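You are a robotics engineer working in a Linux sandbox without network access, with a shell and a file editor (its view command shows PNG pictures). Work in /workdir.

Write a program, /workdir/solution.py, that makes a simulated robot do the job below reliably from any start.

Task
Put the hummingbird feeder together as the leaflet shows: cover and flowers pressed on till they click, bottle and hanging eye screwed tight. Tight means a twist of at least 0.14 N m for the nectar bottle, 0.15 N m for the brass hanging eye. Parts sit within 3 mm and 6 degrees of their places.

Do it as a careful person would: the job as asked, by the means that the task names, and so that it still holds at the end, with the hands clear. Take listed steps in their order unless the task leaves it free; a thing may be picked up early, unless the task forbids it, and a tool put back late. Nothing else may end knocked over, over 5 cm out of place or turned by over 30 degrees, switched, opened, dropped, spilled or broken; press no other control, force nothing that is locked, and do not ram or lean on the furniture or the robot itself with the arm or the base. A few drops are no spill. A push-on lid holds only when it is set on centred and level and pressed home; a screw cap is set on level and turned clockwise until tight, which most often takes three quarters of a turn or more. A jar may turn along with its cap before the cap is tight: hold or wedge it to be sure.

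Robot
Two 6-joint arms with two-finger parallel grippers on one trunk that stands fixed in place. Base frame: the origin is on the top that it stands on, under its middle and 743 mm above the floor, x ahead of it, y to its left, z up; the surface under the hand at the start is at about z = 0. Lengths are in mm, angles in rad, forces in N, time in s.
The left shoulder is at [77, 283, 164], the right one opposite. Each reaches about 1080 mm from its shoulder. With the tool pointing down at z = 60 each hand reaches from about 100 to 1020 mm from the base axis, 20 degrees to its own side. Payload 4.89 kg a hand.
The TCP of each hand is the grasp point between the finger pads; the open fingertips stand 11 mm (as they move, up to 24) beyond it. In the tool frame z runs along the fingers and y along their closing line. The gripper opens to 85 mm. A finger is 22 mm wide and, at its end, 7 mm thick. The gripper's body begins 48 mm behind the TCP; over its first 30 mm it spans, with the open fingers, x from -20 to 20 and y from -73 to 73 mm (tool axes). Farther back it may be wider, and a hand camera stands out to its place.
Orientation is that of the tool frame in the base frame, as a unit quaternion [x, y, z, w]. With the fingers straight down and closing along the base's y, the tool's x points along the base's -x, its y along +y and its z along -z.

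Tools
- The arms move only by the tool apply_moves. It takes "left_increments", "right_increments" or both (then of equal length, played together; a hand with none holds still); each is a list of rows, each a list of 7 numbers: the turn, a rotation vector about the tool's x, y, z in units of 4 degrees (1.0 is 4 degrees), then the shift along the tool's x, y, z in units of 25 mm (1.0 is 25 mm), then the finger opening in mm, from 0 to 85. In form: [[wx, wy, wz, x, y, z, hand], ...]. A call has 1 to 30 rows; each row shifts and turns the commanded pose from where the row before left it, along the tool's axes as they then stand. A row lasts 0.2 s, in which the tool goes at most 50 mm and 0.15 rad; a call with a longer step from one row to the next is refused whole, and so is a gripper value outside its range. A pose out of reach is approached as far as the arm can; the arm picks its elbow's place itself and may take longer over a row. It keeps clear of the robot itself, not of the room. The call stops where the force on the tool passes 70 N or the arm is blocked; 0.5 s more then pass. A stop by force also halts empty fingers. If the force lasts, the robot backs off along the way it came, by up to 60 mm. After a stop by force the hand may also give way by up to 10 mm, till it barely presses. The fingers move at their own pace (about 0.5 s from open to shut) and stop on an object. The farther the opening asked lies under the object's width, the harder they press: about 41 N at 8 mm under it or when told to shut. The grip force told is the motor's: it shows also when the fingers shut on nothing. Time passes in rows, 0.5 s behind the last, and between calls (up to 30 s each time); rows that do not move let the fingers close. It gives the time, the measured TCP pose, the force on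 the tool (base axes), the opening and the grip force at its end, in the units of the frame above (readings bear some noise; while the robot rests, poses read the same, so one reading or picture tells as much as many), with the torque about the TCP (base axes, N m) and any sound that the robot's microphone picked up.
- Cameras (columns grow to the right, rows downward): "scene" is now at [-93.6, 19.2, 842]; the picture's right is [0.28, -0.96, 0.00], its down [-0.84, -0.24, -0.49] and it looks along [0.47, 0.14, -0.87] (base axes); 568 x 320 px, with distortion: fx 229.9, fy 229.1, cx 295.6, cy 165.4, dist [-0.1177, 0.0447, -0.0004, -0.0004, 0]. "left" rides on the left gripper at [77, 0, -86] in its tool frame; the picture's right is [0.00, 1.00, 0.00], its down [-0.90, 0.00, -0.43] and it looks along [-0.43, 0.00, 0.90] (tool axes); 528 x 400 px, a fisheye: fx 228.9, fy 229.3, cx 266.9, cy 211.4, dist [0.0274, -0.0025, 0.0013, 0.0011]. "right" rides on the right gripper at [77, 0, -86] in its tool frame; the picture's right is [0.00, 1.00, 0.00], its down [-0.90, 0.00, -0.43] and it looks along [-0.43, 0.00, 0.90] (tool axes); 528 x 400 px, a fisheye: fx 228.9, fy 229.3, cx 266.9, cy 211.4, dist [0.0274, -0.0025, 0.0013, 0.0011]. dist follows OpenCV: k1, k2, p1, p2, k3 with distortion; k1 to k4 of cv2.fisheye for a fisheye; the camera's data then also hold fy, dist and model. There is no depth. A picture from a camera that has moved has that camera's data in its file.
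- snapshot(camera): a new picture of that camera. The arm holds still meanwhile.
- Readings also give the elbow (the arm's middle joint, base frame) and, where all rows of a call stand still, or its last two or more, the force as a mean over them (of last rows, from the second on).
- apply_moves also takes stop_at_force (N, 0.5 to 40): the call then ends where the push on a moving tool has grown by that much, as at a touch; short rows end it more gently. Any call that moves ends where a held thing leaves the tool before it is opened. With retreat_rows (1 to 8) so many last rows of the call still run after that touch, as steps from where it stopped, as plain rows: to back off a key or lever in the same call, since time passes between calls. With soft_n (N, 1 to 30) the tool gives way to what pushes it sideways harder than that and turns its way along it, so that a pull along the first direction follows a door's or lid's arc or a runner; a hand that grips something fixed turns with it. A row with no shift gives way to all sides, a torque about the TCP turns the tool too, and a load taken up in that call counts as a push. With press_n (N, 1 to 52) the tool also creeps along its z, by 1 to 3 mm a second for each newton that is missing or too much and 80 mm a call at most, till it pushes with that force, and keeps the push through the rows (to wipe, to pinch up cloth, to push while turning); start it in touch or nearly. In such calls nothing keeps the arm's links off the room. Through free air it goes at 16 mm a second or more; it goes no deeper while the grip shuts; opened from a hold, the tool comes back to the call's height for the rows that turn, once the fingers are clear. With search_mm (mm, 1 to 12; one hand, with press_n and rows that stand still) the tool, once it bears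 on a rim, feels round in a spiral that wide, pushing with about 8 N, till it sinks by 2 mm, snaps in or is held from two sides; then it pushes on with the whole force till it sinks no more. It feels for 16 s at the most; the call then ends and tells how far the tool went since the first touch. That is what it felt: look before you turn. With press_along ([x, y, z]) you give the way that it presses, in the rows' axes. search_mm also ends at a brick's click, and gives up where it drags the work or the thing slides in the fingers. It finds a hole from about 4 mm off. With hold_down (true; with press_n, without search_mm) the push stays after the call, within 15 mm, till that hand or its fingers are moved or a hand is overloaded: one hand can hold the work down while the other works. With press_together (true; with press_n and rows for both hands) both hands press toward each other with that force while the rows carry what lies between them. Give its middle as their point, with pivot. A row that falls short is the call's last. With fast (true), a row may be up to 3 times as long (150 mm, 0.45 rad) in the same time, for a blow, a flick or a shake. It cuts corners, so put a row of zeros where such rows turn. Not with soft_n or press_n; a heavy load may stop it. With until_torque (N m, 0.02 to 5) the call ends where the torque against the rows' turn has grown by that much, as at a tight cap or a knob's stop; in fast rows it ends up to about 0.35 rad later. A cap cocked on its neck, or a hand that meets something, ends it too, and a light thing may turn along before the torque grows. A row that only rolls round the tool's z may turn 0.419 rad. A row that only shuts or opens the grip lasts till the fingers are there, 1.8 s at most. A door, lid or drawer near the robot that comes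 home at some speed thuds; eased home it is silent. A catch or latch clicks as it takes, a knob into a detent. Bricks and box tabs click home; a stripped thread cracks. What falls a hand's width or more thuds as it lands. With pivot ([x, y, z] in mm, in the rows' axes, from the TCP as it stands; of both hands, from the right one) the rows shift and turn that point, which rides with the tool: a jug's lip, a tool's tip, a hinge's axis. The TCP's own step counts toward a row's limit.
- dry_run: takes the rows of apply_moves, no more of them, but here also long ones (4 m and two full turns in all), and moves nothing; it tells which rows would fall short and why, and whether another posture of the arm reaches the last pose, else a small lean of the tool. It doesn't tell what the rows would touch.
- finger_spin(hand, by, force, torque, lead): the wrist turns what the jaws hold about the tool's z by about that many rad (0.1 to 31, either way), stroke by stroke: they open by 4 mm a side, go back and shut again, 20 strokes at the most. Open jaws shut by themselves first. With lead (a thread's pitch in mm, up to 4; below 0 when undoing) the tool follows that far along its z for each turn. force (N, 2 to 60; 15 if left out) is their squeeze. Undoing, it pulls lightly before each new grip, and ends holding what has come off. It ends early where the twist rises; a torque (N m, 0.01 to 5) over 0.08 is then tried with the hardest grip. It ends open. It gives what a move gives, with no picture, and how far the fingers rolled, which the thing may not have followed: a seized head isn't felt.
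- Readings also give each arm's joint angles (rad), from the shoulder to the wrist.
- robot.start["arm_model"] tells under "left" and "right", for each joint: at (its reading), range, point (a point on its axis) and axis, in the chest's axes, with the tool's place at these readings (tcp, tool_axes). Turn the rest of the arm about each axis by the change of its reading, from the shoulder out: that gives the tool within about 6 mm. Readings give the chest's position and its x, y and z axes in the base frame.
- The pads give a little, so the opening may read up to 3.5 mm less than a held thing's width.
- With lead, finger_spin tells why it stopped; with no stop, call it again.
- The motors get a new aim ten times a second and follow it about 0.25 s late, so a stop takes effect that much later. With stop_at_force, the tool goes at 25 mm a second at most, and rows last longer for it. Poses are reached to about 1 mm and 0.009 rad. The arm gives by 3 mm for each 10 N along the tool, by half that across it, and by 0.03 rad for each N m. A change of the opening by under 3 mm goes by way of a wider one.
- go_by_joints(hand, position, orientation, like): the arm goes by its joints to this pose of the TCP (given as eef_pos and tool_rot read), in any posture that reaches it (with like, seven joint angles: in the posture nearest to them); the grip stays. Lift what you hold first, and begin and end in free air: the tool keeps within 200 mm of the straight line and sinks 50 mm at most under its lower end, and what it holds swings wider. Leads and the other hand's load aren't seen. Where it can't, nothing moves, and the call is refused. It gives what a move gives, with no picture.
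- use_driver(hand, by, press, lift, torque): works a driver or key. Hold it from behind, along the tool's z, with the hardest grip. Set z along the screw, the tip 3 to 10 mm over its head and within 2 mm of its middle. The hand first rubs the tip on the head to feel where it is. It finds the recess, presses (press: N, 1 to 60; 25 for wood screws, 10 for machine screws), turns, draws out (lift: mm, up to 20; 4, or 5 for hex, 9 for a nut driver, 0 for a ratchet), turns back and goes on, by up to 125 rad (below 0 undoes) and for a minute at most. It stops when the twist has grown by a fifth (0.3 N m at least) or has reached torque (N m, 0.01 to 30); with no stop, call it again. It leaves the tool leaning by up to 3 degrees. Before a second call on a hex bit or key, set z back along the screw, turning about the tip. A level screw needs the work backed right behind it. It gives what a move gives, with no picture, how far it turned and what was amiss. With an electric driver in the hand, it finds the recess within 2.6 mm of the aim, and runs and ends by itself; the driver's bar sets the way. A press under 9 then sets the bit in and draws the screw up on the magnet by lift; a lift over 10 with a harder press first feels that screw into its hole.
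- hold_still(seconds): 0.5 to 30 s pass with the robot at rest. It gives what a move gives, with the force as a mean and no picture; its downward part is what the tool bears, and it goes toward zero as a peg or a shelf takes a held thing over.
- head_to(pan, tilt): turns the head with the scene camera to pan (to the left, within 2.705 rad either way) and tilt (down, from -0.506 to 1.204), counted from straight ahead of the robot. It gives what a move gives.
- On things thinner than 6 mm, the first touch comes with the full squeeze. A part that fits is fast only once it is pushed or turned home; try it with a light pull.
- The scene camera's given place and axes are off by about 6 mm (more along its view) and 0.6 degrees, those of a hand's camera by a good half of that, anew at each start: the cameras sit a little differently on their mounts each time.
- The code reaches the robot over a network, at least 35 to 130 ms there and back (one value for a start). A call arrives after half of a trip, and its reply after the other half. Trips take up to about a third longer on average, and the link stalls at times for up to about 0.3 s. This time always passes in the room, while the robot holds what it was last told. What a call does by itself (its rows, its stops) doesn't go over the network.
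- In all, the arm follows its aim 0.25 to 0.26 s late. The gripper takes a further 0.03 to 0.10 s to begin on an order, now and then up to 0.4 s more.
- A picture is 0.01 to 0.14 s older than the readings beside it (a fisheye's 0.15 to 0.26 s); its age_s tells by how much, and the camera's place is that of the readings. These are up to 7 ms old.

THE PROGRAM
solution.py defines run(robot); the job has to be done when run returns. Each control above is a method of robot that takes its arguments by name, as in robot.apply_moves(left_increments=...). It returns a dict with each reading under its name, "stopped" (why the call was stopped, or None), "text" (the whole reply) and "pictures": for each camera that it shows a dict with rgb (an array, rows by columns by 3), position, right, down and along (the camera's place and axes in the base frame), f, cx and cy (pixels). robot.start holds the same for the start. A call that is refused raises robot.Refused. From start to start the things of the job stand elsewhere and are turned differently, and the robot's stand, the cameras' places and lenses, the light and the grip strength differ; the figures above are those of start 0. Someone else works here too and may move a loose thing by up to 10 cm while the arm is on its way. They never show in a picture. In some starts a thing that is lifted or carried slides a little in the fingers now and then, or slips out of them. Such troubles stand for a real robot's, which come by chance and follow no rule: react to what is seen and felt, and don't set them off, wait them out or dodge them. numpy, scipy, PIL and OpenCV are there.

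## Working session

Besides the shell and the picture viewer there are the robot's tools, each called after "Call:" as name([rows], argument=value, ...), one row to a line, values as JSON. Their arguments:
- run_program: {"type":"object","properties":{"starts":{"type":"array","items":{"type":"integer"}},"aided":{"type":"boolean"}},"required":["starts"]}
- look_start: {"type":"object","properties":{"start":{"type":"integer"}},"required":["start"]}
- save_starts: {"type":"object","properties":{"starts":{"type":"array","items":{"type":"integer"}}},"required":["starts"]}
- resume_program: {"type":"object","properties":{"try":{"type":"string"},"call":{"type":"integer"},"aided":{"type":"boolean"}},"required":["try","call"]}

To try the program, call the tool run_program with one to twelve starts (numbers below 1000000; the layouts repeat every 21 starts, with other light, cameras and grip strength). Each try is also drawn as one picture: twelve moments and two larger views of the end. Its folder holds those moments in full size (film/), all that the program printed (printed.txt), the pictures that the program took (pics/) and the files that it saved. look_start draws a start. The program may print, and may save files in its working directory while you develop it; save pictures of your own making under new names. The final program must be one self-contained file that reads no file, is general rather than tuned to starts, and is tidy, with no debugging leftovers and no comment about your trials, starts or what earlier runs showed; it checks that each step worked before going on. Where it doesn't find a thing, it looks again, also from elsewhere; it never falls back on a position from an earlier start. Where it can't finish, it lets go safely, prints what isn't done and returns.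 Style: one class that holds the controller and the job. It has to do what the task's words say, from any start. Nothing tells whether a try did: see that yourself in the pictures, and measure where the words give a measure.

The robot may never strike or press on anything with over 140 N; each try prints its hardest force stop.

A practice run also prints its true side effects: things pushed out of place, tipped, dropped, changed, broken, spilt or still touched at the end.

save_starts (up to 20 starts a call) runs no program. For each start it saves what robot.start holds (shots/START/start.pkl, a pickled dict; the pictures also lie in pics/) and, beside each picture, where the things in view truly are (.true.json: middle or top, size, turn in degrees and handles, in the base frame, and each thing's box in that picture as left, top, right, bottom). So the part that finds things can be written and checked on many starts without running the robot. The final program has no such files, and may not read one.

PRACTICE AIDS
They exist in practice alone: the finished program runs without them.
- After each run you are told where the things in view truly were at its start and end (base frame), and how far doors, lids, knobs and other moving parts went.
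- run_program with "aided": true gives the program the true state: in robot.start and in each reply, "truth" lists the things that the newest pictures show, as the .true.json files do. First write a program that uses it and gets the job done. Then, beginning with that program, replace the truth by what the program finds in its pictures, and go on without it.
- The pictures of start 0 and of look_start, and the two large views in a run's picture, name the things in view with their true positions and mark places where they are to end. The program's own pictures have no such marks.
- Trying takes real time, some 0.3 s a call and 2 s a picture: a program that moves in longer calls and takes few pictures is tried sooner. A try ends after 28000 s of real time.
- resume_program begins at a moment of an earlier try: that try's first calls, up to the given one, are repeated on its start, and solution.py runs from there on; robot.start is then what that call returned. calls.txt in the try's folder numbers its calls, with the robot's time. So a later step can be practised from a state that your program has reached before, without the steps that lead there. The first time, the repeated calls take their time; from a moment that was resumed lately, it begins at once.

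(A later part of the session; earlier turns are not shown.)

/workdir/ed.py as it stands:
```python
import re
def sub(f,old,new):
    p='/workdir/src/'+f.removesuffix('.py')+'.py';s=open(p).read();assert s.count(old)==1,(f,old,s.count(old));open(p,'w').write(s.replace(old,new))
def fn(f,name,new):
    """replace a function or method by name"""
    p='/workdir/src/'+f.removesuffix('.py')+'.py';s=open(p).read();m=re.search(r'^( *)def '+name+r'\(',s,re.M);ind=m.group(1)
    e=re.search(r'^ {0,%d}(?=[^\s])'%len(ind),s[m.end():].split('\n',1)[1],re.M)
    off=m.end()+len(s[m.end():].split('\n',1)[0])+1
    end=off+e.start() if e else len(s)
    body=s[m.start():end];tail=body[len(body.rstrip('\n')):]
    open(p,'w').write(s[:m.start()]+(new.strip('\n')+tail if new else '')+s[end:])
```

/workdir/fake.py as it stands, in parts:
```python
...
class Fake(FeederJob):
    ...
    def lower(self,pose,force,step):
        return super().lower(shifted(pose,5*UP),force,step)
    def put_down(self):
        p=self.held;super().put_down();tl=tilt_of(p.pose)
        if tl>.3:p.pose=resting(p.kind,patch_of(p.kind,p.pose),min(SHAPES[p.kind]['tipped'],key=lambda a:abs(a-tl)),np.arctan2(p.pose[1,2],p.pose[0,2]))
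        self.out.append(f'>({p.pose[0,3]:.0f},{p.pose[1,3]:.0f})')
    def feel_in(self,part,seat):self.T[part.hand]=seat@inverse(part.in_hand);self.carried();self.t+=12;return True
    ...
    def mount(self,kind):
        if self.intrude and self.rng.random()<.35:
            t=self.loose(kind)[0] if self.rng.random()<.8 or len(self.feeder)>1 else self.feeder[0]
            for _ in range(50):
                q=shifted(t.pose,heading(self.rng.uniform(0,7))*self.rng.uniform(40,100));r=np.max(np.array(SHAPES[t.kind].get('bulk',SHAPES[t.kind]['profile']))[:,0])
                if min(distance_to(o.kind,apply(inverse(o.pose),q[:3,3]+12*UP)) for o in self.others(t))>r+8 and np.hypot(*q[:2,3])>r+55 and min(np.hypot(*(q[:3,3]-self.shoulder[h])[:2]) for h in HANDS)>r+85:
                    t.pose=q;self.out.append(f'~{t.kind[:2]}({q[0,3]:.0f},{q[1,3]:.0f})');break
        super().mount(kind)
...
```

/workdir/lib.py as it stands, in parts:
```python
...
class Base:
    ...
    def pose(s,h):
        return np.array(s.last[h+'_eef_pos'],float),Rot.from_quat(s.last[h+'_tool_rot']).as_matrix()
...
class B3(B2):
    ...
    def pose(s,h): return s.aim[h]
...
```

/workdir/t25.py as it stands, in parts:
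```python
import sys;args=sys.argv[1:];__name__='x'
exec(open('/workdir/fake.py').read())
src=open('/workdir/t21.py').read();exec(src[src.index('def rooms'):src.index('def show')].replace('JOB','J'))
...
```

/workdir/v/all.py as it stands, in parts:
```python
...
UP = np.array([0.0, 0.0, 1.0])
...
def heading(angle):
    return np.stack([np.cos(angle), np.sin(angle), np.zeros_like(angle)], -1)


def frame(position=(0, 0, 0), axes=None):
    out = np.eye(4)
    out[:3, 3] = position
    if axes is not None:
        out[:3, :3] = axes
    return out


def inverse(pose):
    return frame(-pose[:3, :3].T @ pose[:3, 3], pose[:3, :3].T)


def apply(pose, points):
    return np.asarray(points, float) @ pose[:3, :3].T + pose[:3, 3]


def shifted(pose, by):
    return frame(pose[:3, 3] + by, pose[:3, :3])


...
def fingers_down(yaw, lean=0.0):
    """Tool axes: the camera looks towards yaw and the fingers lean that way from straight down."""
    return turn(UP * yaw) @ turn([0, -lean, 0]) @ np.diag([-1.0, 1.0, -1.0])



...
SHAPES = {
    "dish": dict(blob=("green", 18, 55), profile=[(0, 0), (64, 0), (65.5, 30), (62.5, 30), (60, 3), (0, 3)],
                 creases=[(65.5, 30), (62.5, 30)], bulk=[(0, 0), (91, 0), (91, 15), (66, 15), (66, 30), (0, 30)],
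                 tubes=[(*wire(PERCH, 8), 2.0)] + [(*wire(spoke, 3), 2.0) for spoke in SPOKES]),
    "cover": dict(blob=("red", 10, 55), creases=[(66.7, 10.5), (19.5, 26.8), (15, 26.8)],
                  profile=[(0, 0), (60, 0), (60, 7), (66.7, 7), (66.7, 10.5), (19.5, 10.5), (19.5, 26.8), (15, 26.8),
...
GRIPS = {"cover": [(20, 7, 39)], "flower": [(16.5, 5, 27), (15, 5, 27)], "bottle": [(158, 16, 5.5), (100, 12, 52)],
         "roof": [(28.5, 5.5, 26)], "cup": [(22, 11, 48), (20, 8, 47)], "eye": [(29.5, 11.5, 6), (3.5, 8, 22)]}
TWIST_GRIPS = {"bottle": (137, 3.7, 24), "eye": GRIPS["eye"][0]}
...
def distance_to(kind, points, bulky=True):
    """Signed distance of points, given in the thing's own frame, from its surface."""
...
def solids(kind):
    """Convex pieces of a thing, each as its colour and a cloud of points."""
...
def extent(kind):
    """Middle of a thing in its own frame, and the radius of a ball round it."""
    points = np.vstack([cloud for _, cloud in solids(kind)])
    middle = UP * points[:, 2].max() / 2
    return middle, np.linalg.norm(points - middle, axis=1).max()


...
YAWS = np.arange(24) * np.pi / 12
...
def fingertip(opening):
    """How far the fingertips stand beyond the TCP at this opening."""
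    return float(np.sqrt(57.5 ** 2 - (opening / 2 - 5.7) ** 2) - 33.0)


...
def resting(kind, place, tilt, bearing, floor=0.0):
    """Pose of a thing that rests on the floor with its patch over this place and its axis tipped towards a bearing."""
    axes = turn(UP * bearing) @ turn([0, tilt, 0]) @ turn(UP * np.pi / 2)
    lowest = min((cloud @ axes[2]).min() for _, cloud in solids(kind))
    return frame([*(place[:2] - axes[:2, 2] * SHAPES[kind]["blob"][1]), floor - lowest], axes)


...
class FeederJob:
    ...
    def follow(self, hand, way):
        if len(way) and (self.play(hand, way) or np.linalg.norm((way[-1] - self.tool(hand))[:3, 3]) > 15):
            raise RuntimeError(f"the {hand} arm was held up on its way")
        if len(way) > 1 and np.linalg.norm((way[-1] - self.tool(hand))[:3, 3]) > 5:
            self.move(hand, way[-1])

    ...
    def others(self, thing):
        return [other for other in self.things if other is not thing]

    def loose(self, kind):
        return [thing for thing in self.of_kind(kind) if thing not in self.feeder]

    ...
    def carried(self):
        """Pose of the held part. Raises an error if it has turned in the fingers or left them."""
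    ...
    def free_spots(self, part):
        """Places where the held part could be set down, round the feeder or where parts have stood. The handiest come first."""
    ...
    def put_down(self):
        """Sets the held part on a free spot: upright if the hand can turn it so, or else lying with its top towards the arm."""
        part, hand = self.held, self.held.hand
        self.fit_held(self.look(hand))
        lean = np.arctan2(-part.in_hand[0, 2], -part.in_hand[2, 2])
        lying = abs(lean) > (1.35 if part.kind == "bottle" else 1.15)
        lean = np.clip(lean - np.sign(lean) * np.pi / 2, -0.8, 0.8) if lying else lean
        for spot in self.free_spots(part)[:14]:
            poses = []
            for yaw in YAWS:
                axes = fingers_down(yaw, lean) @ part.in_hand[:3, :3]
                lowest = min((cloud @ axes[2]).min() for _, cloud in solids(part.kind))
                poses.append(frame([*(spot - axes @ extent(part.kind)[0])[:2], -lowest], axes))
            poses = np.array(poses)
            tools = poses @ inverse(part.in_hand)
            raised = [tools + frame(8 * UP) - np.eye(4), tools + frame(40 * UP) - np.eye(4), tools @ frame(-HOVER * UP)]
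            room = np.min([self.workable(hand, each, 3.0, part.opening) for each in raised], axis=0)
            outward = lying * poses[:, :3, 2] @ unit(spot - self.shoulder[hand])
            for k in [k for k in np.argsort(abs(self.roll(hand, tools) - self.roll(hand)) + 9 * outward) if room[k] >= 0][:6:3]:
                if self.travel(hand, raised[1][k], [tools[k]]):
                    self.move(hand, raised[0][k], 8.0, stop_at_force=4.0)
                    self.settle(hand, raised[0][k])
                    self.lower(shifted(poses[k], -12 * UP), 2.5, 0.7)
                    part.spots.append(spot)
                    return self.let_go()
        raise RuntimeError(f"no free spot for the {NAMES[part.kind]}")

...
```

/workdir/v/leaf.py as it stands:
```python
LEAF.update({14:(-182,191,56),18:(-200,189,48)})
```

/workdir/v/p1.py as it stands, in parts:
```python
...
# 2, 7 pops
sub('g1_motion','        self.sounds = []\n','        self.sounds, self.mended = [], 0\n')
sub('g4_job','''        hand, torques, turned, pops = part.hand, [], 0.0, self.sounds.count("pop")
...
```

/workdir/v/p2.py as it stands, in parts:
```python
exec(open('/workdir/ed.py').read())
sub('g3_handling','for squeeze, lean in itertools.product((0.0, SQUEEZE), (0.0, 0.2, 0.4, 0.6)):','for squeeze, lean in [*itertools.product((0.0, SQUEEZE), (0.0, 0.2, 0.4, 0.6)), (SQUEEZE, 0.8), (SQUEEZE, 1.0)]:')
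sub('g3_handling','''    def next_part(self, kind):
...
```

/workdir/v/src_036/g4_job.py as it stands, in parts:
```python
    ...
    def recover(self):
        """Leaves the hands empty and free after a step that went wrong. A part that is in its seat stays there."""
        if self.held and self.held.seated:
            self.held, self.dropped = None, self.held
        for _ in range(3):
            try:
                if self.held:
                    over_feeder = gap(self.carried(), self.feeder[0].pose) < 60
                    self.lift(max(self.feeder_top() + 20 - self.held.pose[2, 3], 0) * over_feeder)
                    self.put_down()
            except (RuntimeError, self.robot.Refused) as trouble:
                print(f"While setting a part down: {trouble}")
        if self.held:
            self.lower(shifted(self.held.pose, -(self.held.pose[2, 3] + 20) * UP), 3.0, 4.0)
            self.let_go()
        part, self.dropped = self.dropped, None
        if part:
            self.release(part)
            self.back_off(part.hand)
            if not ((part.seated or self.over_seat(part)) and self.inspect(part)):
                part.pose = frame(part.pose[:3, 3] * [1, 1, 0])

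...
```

Call:
run_program(starts=[0,2,3,6,8,10,12,14], aided=true)

```text
start 0: the program ran to its end; ended at 730 s after 326 calls; force stops 0; side effects: hb hanger is still touched; picture: runs/044_start0/film.png
truly, at the start (base frame, mm): nectar dish middle [300.0, 100.0, 15.0], turned -178.0 degrees; copper rain roof middle [276.0, 480.0, 18.0], turned -10.0 degrees; ant moat cup middle [151.0, 200.0, 14.0], turned -59.0 degrees; feeder cover middle [296.0, 287.0, 14.0], turned -81.0 degrees; feeding flower middle [166.0, 84.0, 10.0], turned 171.0 degrees; feeding flower middle [379.0, -200.0, 10.0], turned -152.0 degrees; feeding flower middle [211.0, -217.0, 10.0], turned 135.0 degrees; feeding flower middle [172.0, 0.0, 10.0], turned 2.0 degrees; nectar bottle middle [524.0, -2.0, 96.0], turned 149.0 degrees; brass hanging eye middle [452.0, 306.0, 23.0], turned 78.0 degrees; leaflet middle [613.0, 370.0, 133.0], turned -98.0 degrees; drying block middle [305.0, -115.0, 10.0], turned -90.0 degrees
truly, at the end (base frame, mm): nectar dish middle [300.0, 101.0, 15.0], turned -178.0 degrees; copper rain roof middle [276.0, 480.0, 18.0], turned -10.0 degrees; ant moat cup middle [151.0, 200.0, 14.0], turned -59.0 degrees; feeder cover middle [301.0, 101.0, 37.0], turned -90.0 degrees; feeding flower middle [166.0, 84.0, 10.0], turned 171.0 degrees; feeding flower middle [379.0, -200.0, 10.0], turned -152.0 degrees; feeding flower middle [211.0, -217.0, 10.0], turned 135.0 degrees; feeding flower middle [172.0, 0.0, 10.0], turned 2.0 degrees; nectar bottle middle [524.0, -2.0, 96.0], turned 149.0 degrees; brass hanging eye middle [380.0, -115.0, 62.0], turned -48.0 degrees; drying block middle [305.0, -115.0, 10.0], turned -90.0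 degrees
Trying again: the hanging eye slipped out of the fingers
Trying again: the fingers did not shut on the hanging eye
Trying again: no free spot for the hanging eye
While setting a part down: no free spot for the hanging eye
While setting a part down: no free spot for the hanging eye
While setting a part down: no free spot for the hanging eye
Trying again: no free spot for the hanging eye
While setting a part down: no free spot for the hanging eye
While setting a part down: no free spot for the hanging eye
While setting a part down: no free spot for the hanging eye
Trying again: no free spot for the hanging eye
While setting a part down: no free spot for the hanging eye
While setting a part down: no free spot for the hanging eye
While setting a part down: no free spot for the hanging eye
Trying again: no free spot for the hanging eye
While setting a part down: no free spot for the hanging eye
While setting a part down: no free spot for the hanging eye
While setting a part down: no free spot for the hanging eye
Trying again: no free spot for the hanging eye
While setting a part down: no free spot for the hanging eye
While setting a part down: no free spot for the hanging eye
While setting a part down: no free spot for the hanging eye
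Trying again: no free spot for the hanging eye
While setting a part down: no free spot for the hanging eye
While setting a part down: no free spot for the hanging eye
While setting a part down: no free spot for the hanging eye
capped

start 2: the program ran to its end; ended at 593 s after 271 calls; force stops 0; side effects: hb hanger is still touched; picture: runs/044_start2/film.png
truly, at the start (base frame, mm): nectar dish middle [359.0, 152.0, 15.0], turned -81.0 degrees; copper rain roof middle [367.0, 554.0, 18.0], turned -164.0 degrees; ant moat cup middle [190.0, 421.0, 14.0], turned -55.0 degrees; feeder cover middle [305.0, 340.0, 14.0], turned -90.0 degrees; feeding flower middle [200.0, 157.0, 10.0], turned -130.0 degrees; feeding flower middle [402.0, -126.0, 10.0], turned 47.0 degrees; feeding flower middle [195.0, -129.0, 10.0], turned 12.0 degrees; feeding flower middle [267.0, -180.0, 10.0], turned -69.0 degrees; nectar bottle middle [497.0, -6.0, 96.0], turned -38.0 degrees; brass hanging eye middle [444.0, 291.0, 23.0], turned 80.0 degrees; drying block middle [305.0, -65.0, 10.0], turned -90.0 degrees; leaflet middle [629.0, 366.0, 133.0], turned -105.0 degrees
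truly, at the end (base frame, mm): nectar dish middle [368.0, 150.0, 15.0], turned -81.0 degrees; copper rain roof middle [367.0, 554.0, 18.0], turned -164.0 degrees; ant moat cup middle [190.0, 421.0, 14.0], turned -55.0 degrees; feeder cover middle [368.0, 150.0, 37.0], turned -80.0 degrees; feeding flower middle [200.0, 157.0, 10.0], turned -130.0 degrees; feeding flower middle [402.0, -126.0, 10.0], turned 47.0 degrees; feeding flower middle [195.0, -129.0, 10.0], turned 12.0 degrees; feeding flower middle [267.0, -180.0, 10.0], turned -69.0 degrees; nectar bottle middle [497.0, -6.0, 96.0], turned -38.0 degrees; brass hanging eye middle [250.0, 174.0, 61.0], turned 162.0 degrees; drying block middle [305.0, -65.0, 10.0], turned -90.0 degrees; leaflet middle [629.0, 366.0, 133.0], turned -105.0 degrees
Trying again: the hanging eye slipped out of the fingers
Trying again: no free spot for the hanging eye
While setting a part down: no free spot for the hanging eye
While setting a part down: no free spot for the hanging eye
While setting a part down: no free spot for the hanging eye
Trying again: no free spot for the hanging eye
While setting a part down: no free spot for the hanging eye
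While setting a part down: no free spot for the hanging eye
While setting a part down: no free spot for the hanging eye
Trying again: no free spot for the hanging eye
While setting a part down: no free spot for the hanging eye
While setting a part down: no free spot for the hanging eye
While setting a part down: no free spot for the hanging eye
Trying again: the hanging eye slipped out of the fingers
Trying again: no free spot for the hanging eye
While setting a part down: no free spot for the hanging eye
While setting a part down: no free spot for the hanging eye
While setting a part down: no free spot for the hanging eye
Trying again: no free spot for the hanging eye
While setting a part down: no free spot for the hanging eye
While setting a part down: no free spot for the hanging eye
While setting a part down: no free spot for the hanging eye
Trying again: no free spot for the hanging eye
While setting a part down: no free spot for the hanging eye
While setting a part down: no free spot for the hanging eye
While setting a part down: no free spot for the hanging eye
capped

start 3: the program ran to its end; ended at 773 s after 349 calls; force stops 0; side effects: hb hanger is still touched; picture: runs/044_start3/film.png
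truly, at the start (base frame, mm): nectar dish middle [330.0, 32.0, 15.0], turned 3.0 degrees; copper rain roof middle [299.0, 527.0, 18.0], turned -56.0 degrees; ant moat cup middle [247.0, 348.0, 14.0], turned -88.0 degrees; feeder cover middle [136.0, 231.0, 14.0], turned -84.0 degrees; feeding flower middle [372.0, 163.0, 10.0], turned 178.0 degrees; feeding flower middle [176.0, 45.0, 10.0], turned 141.0 degrees; feeding flower middle [152.0, 106.0, 10.0], turned -40.0 degrees; feeding flower middle [148.0, -35.0, 10.0], turned -62.0 degrees; nectar bottle middle [221.0, -193.0, 96.0], turned 52.0 degrees; brass hanging eye middle [389.0, 242.0, 23.0], turned -149.0 degrees; leaflet middle [611.0, 308.0, 133.0], turned -97.0 degrees; drying block middle [308.0, -186.0, 10.0], turned -113.0 degrees
truly, at the end (base frame, mm): nectar dish middle [330.0, 32.0, 15.0], turned 3.0 degrees; copper rain roof middle [299.0, 527.0, 18.0], turned -56.0 degrees; ant moat cup middle [247.0, 348.0, 14.0], turned -88.0 degrees; feeder cover middle [330.0, 32.0, 37.0], turned -87.0 degrees; feeding flower middle [372.0, 163.0, 10.0], turned 178.0 degrees; feeding flower middle [176.0, 45.0, 10.0], turned 141.0 degrees; feeding flower middle [152.0, 106.0, 10.0], turned -40.0 degrees; feeding flower middle [148.0, -35.0, 10.0], turned -62.0 degrees; nectar bottle middle [221.0, -193.0, 96.0], turned 52.0 degrees; brass hanging eye middle [494.0, -85.0, 60.0], turned -43.0 degrees; drying block middle [308.0, -186.0, 10.0], turned -113.0 degrees; leaflet middle [611.0, 308.0, 133.0], turned -97.0 degrees
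Trying again: the hanging eye slipped out of the fingers
Trying again: no free spot for the hanging eye
While setting a part down: no free spot for the hanging eye
While setting a part down: no free spot for the hanging eye
While setting a part down: no free spot for the hanging eye
Trying again: no free spot for the hanging eye
While setting a part down: no free spot for the hanging eye
While setting a part down: no free spot for the hanging eye
While setting a part down: no free spot for the hanging eye
Trying again: the hanging eye slipped out of the fingers
Trying again: no free spot for the hanging eye
While setting a part down: no free spot for the hanging eye
While setting a part down: no free spot for the hanging eye
While setting a part down: no free spot for the hanging eye
Trying again: no free spot for the hanging eye
While setting a part down: no free spot for the hanging eye
While setting a part down: no free spot for the hanging eye
While setting a part down: no free spot for the hanging eye
Trying again: no free spot for the hanging eye
While setting a part down: no free spot for the hanging eye
While setting a part down: no free spot for the hanging eye
While setting a part down: no free spot for the hanging eye
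Trying again: no free spot for the hanging eye
While setting a part down: no free spot for the hanging eye
While setting a part down: no free spot for the hanging eye
While setting a part down: no free spot for the hanging eye
capped

start 6: the program ran to its end; ended at 645 s after 263 calls; force stops 0; side effects: hb hanger is still touched; picture: runs/044_start6/film.png
truly, at the start (base frame, mm): nectar dish middle [364.0, 110.0, 15.0], turned -78.0 degrees; copper rain roof middle [206.0, 526.0, 18.0], turned 104.0 degrees; ant moat cup middle [274.0, 286.0, 14.0], turned -104.0 degrees; feeder cover middle [437.0, 369.0, 14.0], turned -166.0 degrees; feeding flower middle [209.0, 241.0, 10.0], turned -107.0 degrees; feeding flower middle [202.0, -103.0, 10.0], turned 71.0 degrees; feeding flower middle [419.0, -78.0, 10.0], turned 133.0 degrees; feeding flower middle [399.0, -138.0, 10.0], turned 84.0 degrees; nectar bottle middle [156.0, 108.0, 96.0], turned -128.0 degrees; brass hanging eye middle [191.0, 183.0, 23.0], turned -167.0 degrees; drying block middle [305.0, -115.0, 10.0], turned -90.0 degrees; leaflet middle [669.0, 291.0, 133.0], turned -81.0 degrees
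truly, at the end (base frame, mm): nectar dish middle [365.0, 110.0, 15.0], turned -78.0 degrees; copper rain roof middle [206.0, 526.0, 18.0], turned 104.0 degrees; ant moat cup middle [274.0, 286.0, 14.0], turned -104.0 degrees; feeder cover middle [365.0, 110.0, 37.0], turned -168.0 degrees; feeding flower middle [209.0, 241.0, 10.0], turned -107.0 degrees; feeding flower middle [202.0, -103.0, 10.0], turned 71.0 degrees; feeding flower middle [419.0, -78.0, 10.0], turned 133.0 degrees; feeding flower middle [399.0, -138.0, 10.0], turned 84.0 degrees; nectar bottle middle [156.0, 108.0, 96.0], turned -128.0 degrees; brass hanging eye middle [515.0, -135.0, 54.0], turned -51.0 degrees; drying block middle [305.0, -115.0, 10.0], turned -90.0 degrees; leaflet middle [669.0, 291.0, 133.0], turned -81.0 degrees
Trying again: the hanging eye slipped out of the fingers
Trying again: no free spot for the hanging eye
While setting a part down: no free spot for the hanging eye
While setting a part down: no free spot for the hanging eye
While setting a part down: no free spot for the hanging eye
Trying again: no free spot for the hanging eye
While setting a part down: no free spot for the hanging eye
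While setting a part down: no free spot for the hanging eye
While setting a part down: no free spot for the hanging eye
Trying again: no free spot for the hanging eye
While setting a part down: no free spot for the hanging eye
While setting a part down: no free spot for the hanging eye
While setting a part down: no free spot for the hanging eye
Trying again: no free spot for the hanging eye
While setting a part down: no free spot for the hanging eye
While setting a part down: no free spot for the hanging eye
While setting a part down: no free spot for the hanging eye
Trying again: no free spot for the hanging eye
While setting a part down: no free spot for the hanging eye
While setting a part down: no free spot for the hanging eye
While setting a part down: no free spot for the hanging eye
Trying again: no free spot for the hanging eye
While setting a part down: no free spot for the hanging eye
While setting a part down: no free spot for the hanging eye
While setting a part down: no free spot for the hanging eye
Trying again: no free spot for the hanging eye
capped

start 8: the program ran to its end; ended at 806 s after 305 calls; force stops 0; side effects: none; picture: runs/044_start8/film.png
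truly, at the start (base frame, mm): nectar dish middle [318.0, 42.0, 15.0], turned -85.0 degrees; copper rain roof middle [285.0, 527.0, 18.0], turned 143.0 degrees; ant moat cup middle [104.0, 223.0, 14.0], turned -161.0 degrees; feeder cover middle [387.0, 240.0, 14.0], turned -158.0 degrees; feeding flower middle [162.0, -204.0, 10.0], turned -109.0 degrees; feeding flower middle [164.0, -50.0, 10.0], turned -133.0 degrees; feeding flower middle [175.0, -127.0, 10.0], turned 43.0 degrees; feeding flower middle [388.0, -133.0, 10.0], turned -156.0 degrees; nectar bottle middle [420.0, -218.0, 96.0], turned 71.0 degrees; brass hanging eye middle [211.0, 280.0, 23.0], turned -90.0 degrees; leaflet middle [634.0, 316.0, 133.0], turned -86.0 degrees; drying block middle [305.0, -165.0, 10.0], turned -90.0 degrees
truly, at the end (base frame, mm): nectar dish middle [317.0, 42.0, 15.0], turned -85.0 degrees; copper rain roof middle [285.0, 527.0, 18.0], turned 143.0 degrees; ant moat cup middle [104.0, 223.0, 14.0], turned -161.0 degrees; feeder cover middle [317.0, 42.0, 37.0], turned -175.0 degrees; feeding flower middle [162.0, -204.0, 10.0], turned -109.0 degrees; feeding flower middle [164.0, -50.0, 10.0], turned -133.0 degrees; feeding flower middle [175.0, -127.0, 10.0], turned 43.0 degrees; feeding flower middle [388.0, -133.0, 10.0], turned -156.0 degrees; nectar bottle middle [420.0, -218.0, 96.0], turned 71.0 degrees; brass hanging eye middle [541.0, -172.0, 8.0], turned -91.0 degrees; drying block middle [305.0, -165.0, 10.0], turned -90.0 degrees
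Trying again: the fingers did not shut on the feeder cover
Trying again: the hanging eye slipped out of the fingers
Trying again: the hanging eye is no longer where it was
Trying again: the hanging eye is no longer where it was
Trying again: the fingers did not shut on the hanging eye
Trying again: no free spot for the hanging eye
While setting a part down: no free spot for the hanging eye
While setting a part down: no free spot for the hanging eye
While setting a part down: no free spot for the hanging eye
Trying again: no free spot for the hanging eye
While setting a part down: no free spot for the hanging eye
While setting a part down: no free spot for the hanging eye
While setting a part down: no free spot for the hanging eye
Trying again: no free spot for the hanging eye
While setting a part down: no free spot for the hanging eye
While setting a part down: no free spot for the hanging eye
While setting a part down: no free spot for the hanging eye
Trying again: no free spot for the hanging eye
While setting a part down: no free spot for the hanging eye
While setting a part down: no free spot for the hanging eye
While setting a part down: no free spot for the hanging eye
Trying again: no free spot for the hanging eye
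While setting a part down: no free spot for the hanging eye
While setting a part down: no free spot for the hanging eye
While setting a part down: no free spot for the hanging eye
Trying again: the left arm was held up on its way
capped

start 10: the program ran to its end; ended at 881 s after 371 calls; force stops 0; side effects: none; picture: runs/044_start10/film.png
truly, at the start (base frame, mm): nectar dish middle [334.0, 184.0, 15.0], turned -88.0 degrees; copper rain roof middle [342.0, 637.0, 18.0], turned -108.0 degrees; ant moat cup middle [93.0, 264.0, 14.0], turned 38.0 degrees; feeder cover middle [244.0, 430.0, 14.0], turned -172.0 degrees; feeding flower middle [195.0, 95.0, 10.0], turned 39.0 degrees; feeding flower middle [203.0, 28.0, 10.0], turned -101.0 degrees; feeding flower middle [452.0, 48.0, 10.0], turned -74.0 degrees; feeding flower middle [200.0, -57.0, 10.0], turned -150.0 degrees; nectar bottle middle [363.0, -217.0, 96.0], turned 151.0 degrees; brass hanging eye middle [387.0, 339.0, 23.0], turned -180.0 degrees; leaflet middle [603.0, 437.0, 133.0], turned -89.0 degrees; drying block middle [333.0, -104.0, 10.0], turned -101.0 degrees
truly, at the end (base frame, mm): nectar dish middle [333.0, 179.0, 15.0], turned -88.0 degrees; copper rain roof middle [342.0, 637.0, 18.0], turned -108.0 degrees; ant moat cup middle [93.0, 264.0, 14.0], turned 38.0 degrees; feeder cover middle [333.0, 180.0, 37.0], turned 178.0 degrees; feeding flower middle [195.0, 95.0, 10.0], turned 39.0 degrees; feeding flower middle [203.0, 28.0, 10.0], turned -101.0 degrees; feeding flower middle [452.0, 48.0, 10.0], turned -74.0 degrees; feeding flower middle [200.0, -57.0, 10.0], turned -150.0 degrees; nectar bottle middle [363.0, -217.0, 96.0], turned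 151.0 degrees; brass hanging eye middle [410.0, -34.0, 21.0], turned 112.0 degrees; drying block middle [333.0, -104.0, 10.0], turned -101.0 degrees
Trying again: the hanging eye slipped out of the fingers
Trying again: no free spot for the hanging eye
While setting a part down: no free spot for the hanging eye
While setting a part down: no free spot for the hanging eye
While setting a part down: no free spot for the hanging eye
Trying again: no free spot for the hanging eye
While setting a part down: no free spot for the hanging eye
While setting a part down: no free spot for the hanging eye
While setting a part down: no free spot for the hanging eye
Trying again: no free spot for the hanging eye
While setting a part down: no free spot for the hanging eye
While setting a part down: no free spot for the hanging eye
While setting a part down: no free spot for the hanging eye
Trying again: the hanging eye is no longer where it was
Trying again: no free spot for the hanging eye
While setting a part down: no free spot for the hanging eye
While setting a part down: no free spot for the hanging eye
While setting a part down: no free spot for the hanging eye
Trying again: the fingers did not shut on the hanging eye
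Trying again: the hanging eye slipped out of the fingers
Trying again: no free spot for the hanging eye
While setting a part down: no free spot for the hanging eye
While setting a part down: no free spot for the hanging eye
While setting a part down: no free spot for the hanging eye
Trying again: no room to grip the hanging eye
Trying again: the fingers did not shut on the hanging eye
capped

start 12: the program ran to its end; ended at 843 s after 343 calls; force stops 0; side effects: hb hanger is still touched; picture: runs/044_start12/film.png
truly, at the start (base frame, mm): nectar dish middle [225.0, 140.0, 15.0], turned -6.0 degrees; copper rain roof middle [259.0, 588.0, 18.0], turned 156.0 degrees; ant moat cup middle [431.0, 563.0, 14.0], turned 116.0 degrees; feeder cover middle [301.0, 333.0, 14.0], turned -103.0 degrees; feeding flower middle [204.0, -31.0, 10.0], turned 92.0 degrees; feeding flower middle [293.0, -192.0, 10.0], turned -113.0 degrees; feeding flower middle [425.0, -60.0, 10.0], turned -158.0 degrees; feeding flower middle [204.0, -93.0, 10.0], turned 168.0 degrees; nectar bottle middle [373.0, 87.0, 96.0], turned -164.0 degrees; brass hanging eye middle [509.0, 181.0, 23.0], turned 84.0 degrees; leaflet middle [642.0, 438.0, 133.0], turned -84.0 degrees; drying block middle [305.0, -65.0, 10.0], turned -90.0 degrees
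truly, at the end (base frame, mm): nectar dish middle [225.0, 141.0, 15.0], turned -6.0 degrees; copper rain roof middle [259.0, 588.0, 18.0], turned 156.0 degrees; ant moat cup middle [431.0, 563.0, 14.0], turned 116.0 degrees; feeder cover middle [225.0, 141.0, 37.0], turned -96.0 degrees; feeding flower middle [204.0, -31.0, 10.0], turned 92.0 degrees; feeding flower middle [293.0, -192.0, 10.0], turned -113.0 degrees; feeding flower middle [425.0, -60.0, 10.0], turned -158.0 degrees; feeding flower middle [204.0, -93.0, 10.0], turned 168.0 degrees; nectar bottle middle [373.0, 87.0, 96.0], turned -164.0 degrees; brass hanging eye middle [552.0, 7.0, 53.0], turned 38.0 degrees; drying block middle [305.0, -65.0, 10.0], turned -90.0 degrees; leaflet middle [642.0, 438.0, 133.0], turned -84.0 degrees
Trying again: the hanging eye slipped out of the fingers
Trying again: no free spot for the hanging eye
While setting a part down: no free spot for the hanging eye
While setting a part down: no free spot for the hanging eye
While setting a part down: no free spot for the hanging eye
Trying again: the fingers did not shut on the hanging eye
Trying again: the hanging eye is no longer where it was
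Trying again: no free spot for the hanging eye
While setting a part down: no free spot for the hanging eye
While setting a part down: no free spot for the hanging eye
While setting a part down: no free spot for the hanging eye
Trying again: no free spot for the hanging eye
While setting a part down: no free spot for the hanging eye
While setting a part down: no free spot for the hanging eye
While setting a part down: no free spot for the hanging eye
Trying again: no free spot for the hanging eye
While setting a part down: no free spot for the hanging eye
While setting a part down: no free spot for the hanging eye
While setting a part down: no free spot for the hanging eye
Trying again: no free spot for the hanging eye
While setting a part down: no free spot for the hanging eye
While setting a part down: no free spot for the hanging eye
While setting a part down: no free spot for the hanging eye
Trying again: no free spot for the hanging eye
While setting a part down: no free spot for the hanging eye
While setting a part down: no free spot for the hanging eye
capped

start 14: the program ran to its end; ended at 759 s after 329 calls; force stops 0; side effects: hb hanger is still touched; picture: runs/044_start14/film.png
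truly, at the start (base frame, mm): nectar dish middle [253.0, 121.0, 15.0], turned 44.0 degrees; copper rain roof middle [-108.0, -119.0, 18.0], turned -65.0 degrees; ant moat cup middle [96.0, -238.0, 14.0], turned 167.0 degrees; feeder cover middle [153.0, -80.0, 14.0], turned -43.0 degrees; feeding flower middle [321.0, 361.0, 10.0], turned -142.0 degrees; feeding flower middle [493.0, 334.0, 10.0], turned -127.0 degrees; feeding flower middle [182.0, 250.0, 10.0], turned -121.0 degrees; feeding flower middle [332.0, 4.0, 10.0], turned 106.0 degrees; nectar bottle middle [463.0, 81.0, 96.0], turned 166.0 degrees; brass hanging eye middle [117.0, 21.0, 23.0], turned 53.0 degrees; drying block middle [396.0, 262.0, 10.0], turned 45.0 degrees
truly, at the end (base frame, mm): nectar dish middle [254.0, 122.0, 15.0], turned 44.0 degrees; copper rain roof middle [-108.0, -119.0, 18.0], turned -65.0 degrees; ant moat cup middle [96.0, -238.0, 14.0], turned 167.0 degrees; feeder cover middle [254.0, 122.0, 37.0], turned -46.0 degrees; feeding flower middle [321.0, 361.0, 10.0], turned -142.0 degrees; feeding flower middle [493.0, 334.0, 10.0], turned -127.0 degrees; feeding flower middle [182.0, 250.0, 10.0], turned -121.0 degrees; feeding flower middle [332.0, 4.0, 10.0], turned 106.0 degrees; nectar bottle middle [463.0, 81.0, 96.0], turned 166.0 degrees; brass hanging eye middle [382.0, -107.0, 61.0], turned -43.0 degrees; drying block middle [396.0, 262.0, 10.0], turned 45.0 degrees
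Trying again: the hanging eye slipped out of the fingers
Trying again: no free spot for the hanging eye
While setting a part down: no free spot for the hanging eye
While setting a part down: no free spot for the hanging eye
While setting a part down: no free spot for the hanging eye
Trying again: no free spot for the hanging eye
While setting a part down: no free spot for the hanging eye
While setting a part down: no free spot for the hanging eye
While setting a part down: no free spot for the hanging eye
Trying again: no free spot for the hanging eye
While setting a part down: no free spot for the hanging eye
While setting a part down: no free spot for the hanging eye
While setting a part down: no free spot for the hanging eye
Trying again: no free spot for the hanging eye
While setting a part down: no free spot for the hanging eye
While setting a part down: no free spot for the hanging eye
While setting a part down: no free spot for the hanging eye
Trying again: no free spot for the hanging eye
While setting a part down: no free spot for the hanging eye
While setting a part down: no free spot for the hanging eye
While setting a part down: no free spot for the hanging eye
Trying again: no free spot for the hanging eye
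While setting a part down: no free spot for the hanging eye
While setting a part down: no free spot for the hanging eye
While setting a part down: no free spot for the hanging eye
Trying again: no free spot for the hanging eye
capped
```

```bash
cd /workdir; for s in 0 2 3 6 8 10 12 14; do echo -n "$s: "; grep "GRIP eye\|did not shut\|slipped" runs/044_start$s/log.txt | sed -E 's/.*GRIP eye (.)[a-z]* (w[0-9.]+) lean([0-9]+) roll[-0-9.]+ \(([-0-9.]+) .*/\1\2L\3s\4/; s/.*did not shut.*/NOSHUT/; s/.*slipped.*/SLIP/' | tr '\n' ' '; echo; done; grep -v "  low\|  tw\|free spot" runs/044_start8/log.txt | cut -c1-200 | sed -n '1,22p'; grep -v "  low\|  tw\|free spot" runs/044_start8/log.txt | cut -c1-250 | tail -12; grep -v "  low\|  tw\|free spot" runs/044_start10/log.txt | cut -c1-150 | tail -22
```

```text
0: rw6.0L0s0.1 rw5.9L0s0.6 SLIP rw21.8L18s-0.4 NOSHUT rw21.3L41s3.7 rw21.2L41s3.9 rw21.3L41s-4.5 rw21.7L30s-0.3 rw21.5L41s4.2 rw21.7L41s3.5 rw20.5L30s-0.6 rw22.1L41s3.6 
2: rw6.2L0s0.1 rw6.0L0s0.1 SLIP rw21.7L41s4.8 rw21.7L41s7.9 rw21.6L30s-0.3 rw21.5L30s-0.5 rw21.2L52s6.9 rw7.7L0s0.9 SLIP rw20.5L52s6.8 rw21.4L52s-4.3 rw21.5L41s7.4 
3: rw6.1L0s0.2 rw6.0L0s-0.3 SLIP rw21.5L41s-5.2 rw21.7L30s0.7 lw21.6L52s6.9 rw21.8L30s-0.4 SLIP rw21.5L30s-0.1 rw21.7L41s3.4 rw21.7L30s-0.7 lw21.3L41s3.8 rw21.5L18s0.5 rw21.5L41s4.1 rw21.6L41s4.0 
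6: rw6.0L0s0.0 rw6.1L0s-0.4 SLIP rw21.3L52s-4.5 rw21.9L52s-3.9 rw21.7L52s-4.0 rw21.6L41s-4.3 rw21.7L30s0.5 rw21.4L52s-3.6 rw20.5L52s-3.7 rw21.6L52s-4.6 
8: NOSHUT rw6.1L0s-0.1 rw6.2L0s0.4 SLIP NOSHUT rw21.9L18s-0.1 lw21.5L52s6.8 rw21.0L30s0.1 lw21.5L41s-3.9 rw20.5L52s-4.7 rw22.1L52s-3.7 rw21.7L52s-3.4 lw20.2L18s-0.0 
10: rw5.9L0s-0.2 rw6.1L0s0.2 SLIP rw24.9L18s-0.2 rw20.2L41s3.9 rw21.5L52s-4.3 rw21.5L41s-4.7 rw21.8L18s6.8 lw21.1L41s3.5 NOSHUT rw21.9L30s-0.4 lw21.4L52s-4.4 SLIP rw21.4L30s0.4 lw21.5L52s-3.8 NOSHUT 
12: rw6.2L0s0.3 rw6.1L0s-0.4 SLIP rw20.3L30s0.5 lw21.8L18s0.1 rw21.5L18s-0.3 lw21.3L30s-0.1 rw21.7L52s-3.4 NOSHUT rw20.4L30s0.3 rw21.7L52s-3.8 rw21.7L52s-4.4 rw21.6L52s-3.7 rw21.5L52s-4.1 rw21.4L52s-3.9 
14: rw5.9L34s0.2 rw6.0L0s0.1 rw6.0L0s-0.7 SLIP rw21.6L52s-4.5 rw21.5L52s-3.9 rw21.5L52s-3.8 rw21.4L30s-0.0 rw22.0L52s-4.0 rw21.5L41s4.4 rw20.3L30s0.6 rw21.3L30s0.2 rw21.8L30s-0.4 rw21.5L52s-5.1 rw21.3L41s3.7 
72s r123 c27 p11  feeder True (316.2 43.6) moved4.2 err(-1.8 1.6 0.0) t0 dyaw-0
77s r128 c29 p12  feeder True (319.7 43.7) moved3.5 err(1.7 1.7 0.0) t0 dyaw-0
81s r133 c31 p13  feeder True (319.8 41.5) moved2.2 err(1.8 -0.5 0.0) t0 dyaw-0
86s r138 c33 p14  feeder True (316.5 41.0) moved3.3 err(-1.5 -1.0 0.0) t0 dyaw-0
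86s r140 c33 p14 CAL right (0.7 -1.9 -4.5) (-1.1 1.3 -1.7) err(-0.1 0.6 0.0) t0 dyaw0
86s r165 c33 p14 SURVEY [] dis(318,43) lea(644,317 y-85) blo(307,-166) cov(389,239) roo(288,527) cup(107,221) flo(176,-127) flo(163,-204) flo(165,-50) bot(420,-219) flo(387,-133) eye(214,278)
102s r177 c35 p15  rec cover 1 True (387.3 240.4 0.0) tilt0 moved2.7 err(0.3 0.4 -0.6) t0 dyaw0
106s r183 c38 p16  rec cover 2 True (387.3 240.7 0.0) tilt0 moved0.3 err(0.3 0.7 -0.6) t0 dyaw0
Trying again: the fingers did not shut on the feeder cover
120s r196 c47 p17  rec cover 1 True (448.2 222.7 -0.0) tilt0 moved63.5 err(0.2 0.7 -0.6) t0 dyaw0
122s r200 c49 p18  rec cover 2 True (448.1 222.7 -0.0) tilt0 moved0.1 err(0.1 0.7 -0.6) t0 dyaw0
129s r205 c53 p18 GRIP cover right w38.8 lean0 roll0.2 (0.5 0.0 16.1)
134s r212 c56 p19  held cover shift (0.1 -0.0 0.2) deg (0.0 -0.0 -0.2) err(-0.2 -0.0 -0.1) t1 dyaw0
134s r212 c56 p19  feeder True (318.4 42.8) moved0.6 err(0.4 0.8 0.0) t0 dyaw0
137s r217 c57 p19 FEEL cover (318.4 42.8 23.0)
144s r224 c60 p19 HEARD ['snap']
150s r231 c64 p20  feeder True (317.6 42.4) moved0.9 err(0.6 0.4 -0.6) t0 dyaw0
150s r231 c64 p20 INSPECT cover True 0.1 err(0.6 0.4 -0.5) t0 dyaw0 [('dish', -85.0), ('cover', -175.0)]
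157s r238 c67 p21  rec eye 1 True (211.2 280.8 -0.0) tilt0 moved3.7 err(0.2 0.8 -0.7) t0 dyaw-3
179s r259 c72 p22  rec eye 2 True (210.5 281.1 -0.0) tilt0 moved0.8 err(-0.5 1.1 -0.7) t0 dyaw-3
187s r263 c76 p22 GRIP eye right w6.1 lean0 roll0.4 (-0.1 0.0 12.9)
189s r268 c78 p23  held eye shift (-0.1 0.0 -0.1) deg (0.0 0.0 -0.1) err(0.5 1.6 0.1) t0 dyaw0
717s r954 c275 p78 GRIP eye right w21.7 lean52 roll-1.1 (-3.4 0.0 16.3)
719s r958 c277 p79  held eye shift (-0.7 0.1 0.6) deg (0.0 0.0 -0.1) err(-0.2 0.2 -0.5) t104 dyaw-2
724s r969 c279 p80  held eye shift (-0.5 0.1 0.5) deg (0.0 0.0 -0.1) err(-0.1 0.5 -1.4) t104 dyaw-2
729s r979 c281 p81  held eye shift (-2.0 0.1 2.3) deg (0.0 -0.0 -0.0) err(-0.1 1.1 -4.4) t104 dyaw-2
734s r991 c283 p82  held eye shift (0.1 0.1 -0.1) deg (0.0 -0.0 -0.0) err(0.0 1.1 -4.2) t104 dyaw-2
755s r1013 c289 p83  rec eye 1 True (521.5 -219.4 13.6) tilt105 moved0.4 err(-2.4 1.0 -0.1) t101 dyaw-8
764s r1021 c292 p84  rec eye 2 True (521.3 -219.1 13.6) tilt105 moved0.4 err(1.5 1.8 -0.1) t101 dyaw3
783s r1036 c296 p85  rec eye 3 True (521.5 -219.6 13.6) tilt105 moved0.5 err(-1.8 0.9 -0.1) t101 dyaw-6
795s r1042 c302 p85 GRIP eye left w20.2 lean18 roll-0.7 (-0.0 0.0 16.8)
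797s r1049 c304 p86  held eye shift (-0.3 0.1 0.2) deg (-0.0 -5.8 -0.0) err(-0.7 0.7 0.2) t99 dyaw-3
806s r1058 c305 p86 STOP stopped in row 21 (left hand): the held thing left the tool; the commanded pose is now the measured one
Trying again: the left arm was held up on its way
699s r906 c299 p79  rec eye 2 True (533.7 64.5 13.6) tilt105 moved0.2 err(-0.0 -1.3 -0.1) t104 dyaw3
703s r915 c301 p80  rec eye 3 True (534.6 64.4 13.6) tilt105 moved0.9 err(0.2 -0.7 -0.1) t104 dyaw1
707s r921 c303 p81  rec eye 3 True (534.7 64.2 13.6) tilt105 moved0.2 err(0.0 -0.6 -0.1) t104 dyaw-1
717s r926 c308 p81 GRIP eye right w21.4 lean30 roll0.1 (0.4 0.0 18.2)
719s r932 c310 p82  held eye shift (0.5 0.1 1.1) deg (-0.0 0.0 0.2) err(0.4 -0.2 -0.9) t104 dyaw-3
739s r948 c319 p82 PUT eye (462.2 -0.2 9.6) tilt90
747s r956 c322 p83  rec eye 1 True (459.4 -2.5 13.6) tilt105 moved3.7 err(1.2 -1.1 -0.1) t104 dyaw1
752s r963 c324 p84  rec eye 2 True (459.1 -2.0 13.6) tilt105 moved0.6 err(0.8 -0.6 -0.1) t104 dyaw0
772s r978 c328 p85  rec eye 3 True (459.0 -2.4 13.6) tilt105 moved0.3 err(0.5 -0.5 -0.1) t104 dyaw-1
782s r984 c333 p85 GRIP eye left w21.5 lean52 roll-1.7 (-3.8 0.0 16.2)
784s r988 c335 p86  held eye shift (0.1 0.2 0.4) deg (0.0 -0.0 -0.1) err(0.3 0.1 -0.4) t104 dyaw-3
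789s r996 c337 p87  held eye shift (-0.1 0.1 -0.1) deg (0.0 -0.0 -0.1) err(0.5 -1.0 -0.6) t104 dyaw-3
794s r1004 c339 p88  held eye shift (0.0 0.1 -0.0) deg (0.0 -0.0 -0.1) err(0.6 -1.1 -0.6) t104 dyaw-3
798s r1011 c341 p89  held eye shift (-0.0 0.1 0.0) deg (0.0 -0.0 -0.1) err(0.7 -1.2 -0.6) t104 dyaw-3
831s r1037 c349 p90  rec eye 1 True (420.5 -20.9 13.6) tilt105 moved5.1 err(13.2 -7.2 -13.1) t59 dyaw-11
836s r1043 c351 p91  rec eye 2 False (420.5 -20.9 13.6) tilt105 moved0.0 err(13.2 -7.2 -13.1) t59 dyaw-11
Trying again: no room to grip the hanging eye
844s r1053 c353 p92  rec eye 1 True (426.3 -23.6 -0.0) tilt0 moved6.4 err(15.3 11.4 1.3) t59 dyaw14
861s r1062 c359 p92 NOTE drag eye (420.5 -20.9 13.6) (426.3 -23.6 -0.0)
864s r1065 c361 p93  rec eye 1 True (424.5 -26.1 -0.0) tilt0 moved3.1 err(13.5 8.9 1.3) t59 dyaw11
867s r1071 c363 p94  rec eye 2 True (424.3 -25.2 -0.0) tilt0 moved1.0 err(13.3 9.8 1.3) t59 dyaw10
Trying again: the fingers did not shut on the hanging eye
```

```bash
cd /workdir && cat > /tmp/p3.py <<'E'
exec(open('/workdir/ed.py').read())
sub('b_parts','(3.5, 8, 22)','(4.5, 5, 22)')
sub('g3_handling','''        for spot in self.free_spots(part)[:14]:
            poses = []
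            for yaw in YAWS:
                axes = fingers_down(yaw, lean) @ part.in_hand[:3, :3]
                lowest = min((cloud @ axes[2]).min() for _, cloud in solids(part.kind))
                poses.append(frame([*(spot - axes @ extent(part.kind)[0])[:2], -lowest], axes))
            poses = np.array(poses)
''','''        tips = apply(inverse(part.in_hand), [[edge, 0, fingertip(part.width)] for edge in (-11, 11)])
        points = np.vstack([tips] + [cloud for _, cloud in solids(part.kind)])
        all_axes = [fingers_down(yaw, lean) @ part.in_hand[:3, :3] for yaw in YAWS]
        for spot in self.free_spots(part)[:14]:
            poses = np.array([frame([*(spot - axes @ extent(part.kind)[0])[:2], -(points @ axes[2]).min()], axes)
                              for axes in all_axes])
''')
sub('g1_motion','''> 15):
            raise RuntimeError(f"the {hand} arm was held up on its way")''','''> 15):
            if self.held:
                self.carried()
            raise RuntimeError(f"the {hand} arm was held up on its way")''')
s=open('/workdir/fake.py').read()
s=s.replace("        if self.intrude and self.rng","""        if os.environ.get('LIE')==kind and not getattr(self,'lied',0):
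            self.lied=1;t=self.loose(kind)[0]
            for _ in range(300):
                q=resting(kind,t.pose[:3,3]+heading(self.rng.uniform(0,7))*self.rng.uniform(0,40+_/2),SHAPES[kind]['tipped'][0],self.rng.uniform(0,7))
                P=apply(q,np.vstack([c for _,c in solids(kind)]))
                if min(distance_to(o.kind,apply(inverse(o.pose),P)).min() for o in self.others(t))>2 and np.hypot(*P[:,:2].T).min()>55:t.pose=q;self.out.append(f'~lie({q[0,3]:.0f},{q[1,3]:.0f})');break
        if self.intrude and self.rng""")
s=s.replace("return super().lower(shifted(pose,5*UP),force,step)","return super().lower(shifted(pose,12*UP),force,step)")
s=s.replace("        self.out.append(f'>({p.pose[0,3]:.0f},{p.pose[1,3]:.0f})')","        else:self.out.append(f'h{p.pose[2,3]:.0f}');p.pose[2,3]=0\n        self.out.append(f'>({p.pose[0,3]:.0f},{p.pose[1,3]:.0f})')")
open('/workdir/fake.py','w').write(s)
E
python3 /tmp/p3.py; export OMP_NUM_THREADS=1; LIE=eye python3 fake.py 0 2 3 6 8 10 14 2>&1 | sed 's/coR.*~lie/~lie/' | cut -c1-350;  LIE=bottle python3 fake.py 0 2 3 6 8 10 12 14 2>&1 | sed 's/coR.*~lie/~lie/'| cut -c1-350
```

```text
0 t729 cpu29 ~lie(440,293) eyL18 >(429,280) eyR18 >(510,1) eyR41 h7 >(456,-56) eyR
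2 t927 cpu38 ~lie(433,308) eyL18 >(437,359) eyL18 >(380,366) eyL7 >(388,560) eyL7 >(389,560) eyL7 >(437,359) [the hanging eye does not stay upright] eyL18 >(381,366) eyL7 >(323,359) eyR18 >(488,-28) eyR41 h7 >(515,-4) eyR
3 t700 cpu19 ~lie(389,253) eyR30 >(311,263) eyL41 [no free spot for the hanging eye] [While setting a part down: no free spot for the hanging eye] [While setting a part down: no free spot for the hanging eye] [While setting a part down: no free spot for the hanging eye] eyR
6 t657 cpu15 ~lie(188,170) eyR41 h7 >(151,167) eyR
8 t709 cpu49 ~lie(191,302) eyR5 >(224,248) eyL41 h7 >(162,198) eyR
10 t678 cpu18 ~lie(386,347) eyR30 >(501,47) eyR52 h13 >(525,74) eyR
14 t719 cpu19 ~lie(207,-89) eyR18 >(374,-50) eyR30 >(420,-16) eyR52 h13 >(444,11) eyR
0 t654 cpu23 ~lie(399,-48) boR45 h0 >(491,-20) boR roR11 cuR eyR
2 t682 cpu15 ~lie(468,127) boR45 h-0 >(550,42) boR roL cuR eyR
3 t653 cpu13 ~lie(161,-78) boL45 h0 >(139,-78) boR roL cuR eyR
6 t682 cpu12 ~lie(253,32) boR11 >(557,-33) boR45 h0 >(520,-46) boR roL11 cuR11 eyR
8 t657 cpu20 ~lie(473,-289) boR45 h-0 >(474,-114) boR roL cuR eyR
10 t674 cpu14 ~lie(493,-272) boL45 h0 >(525,74) boR roL cuR11 eyR
12 t659 cpu12 ~lie(475,164) boR45 h-0 >(438,83) boR roL cuL eyR
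14 t660 cpu15 ~lie(450,200) boR45 h0 >(466,64) boR roR cuR eyR
```

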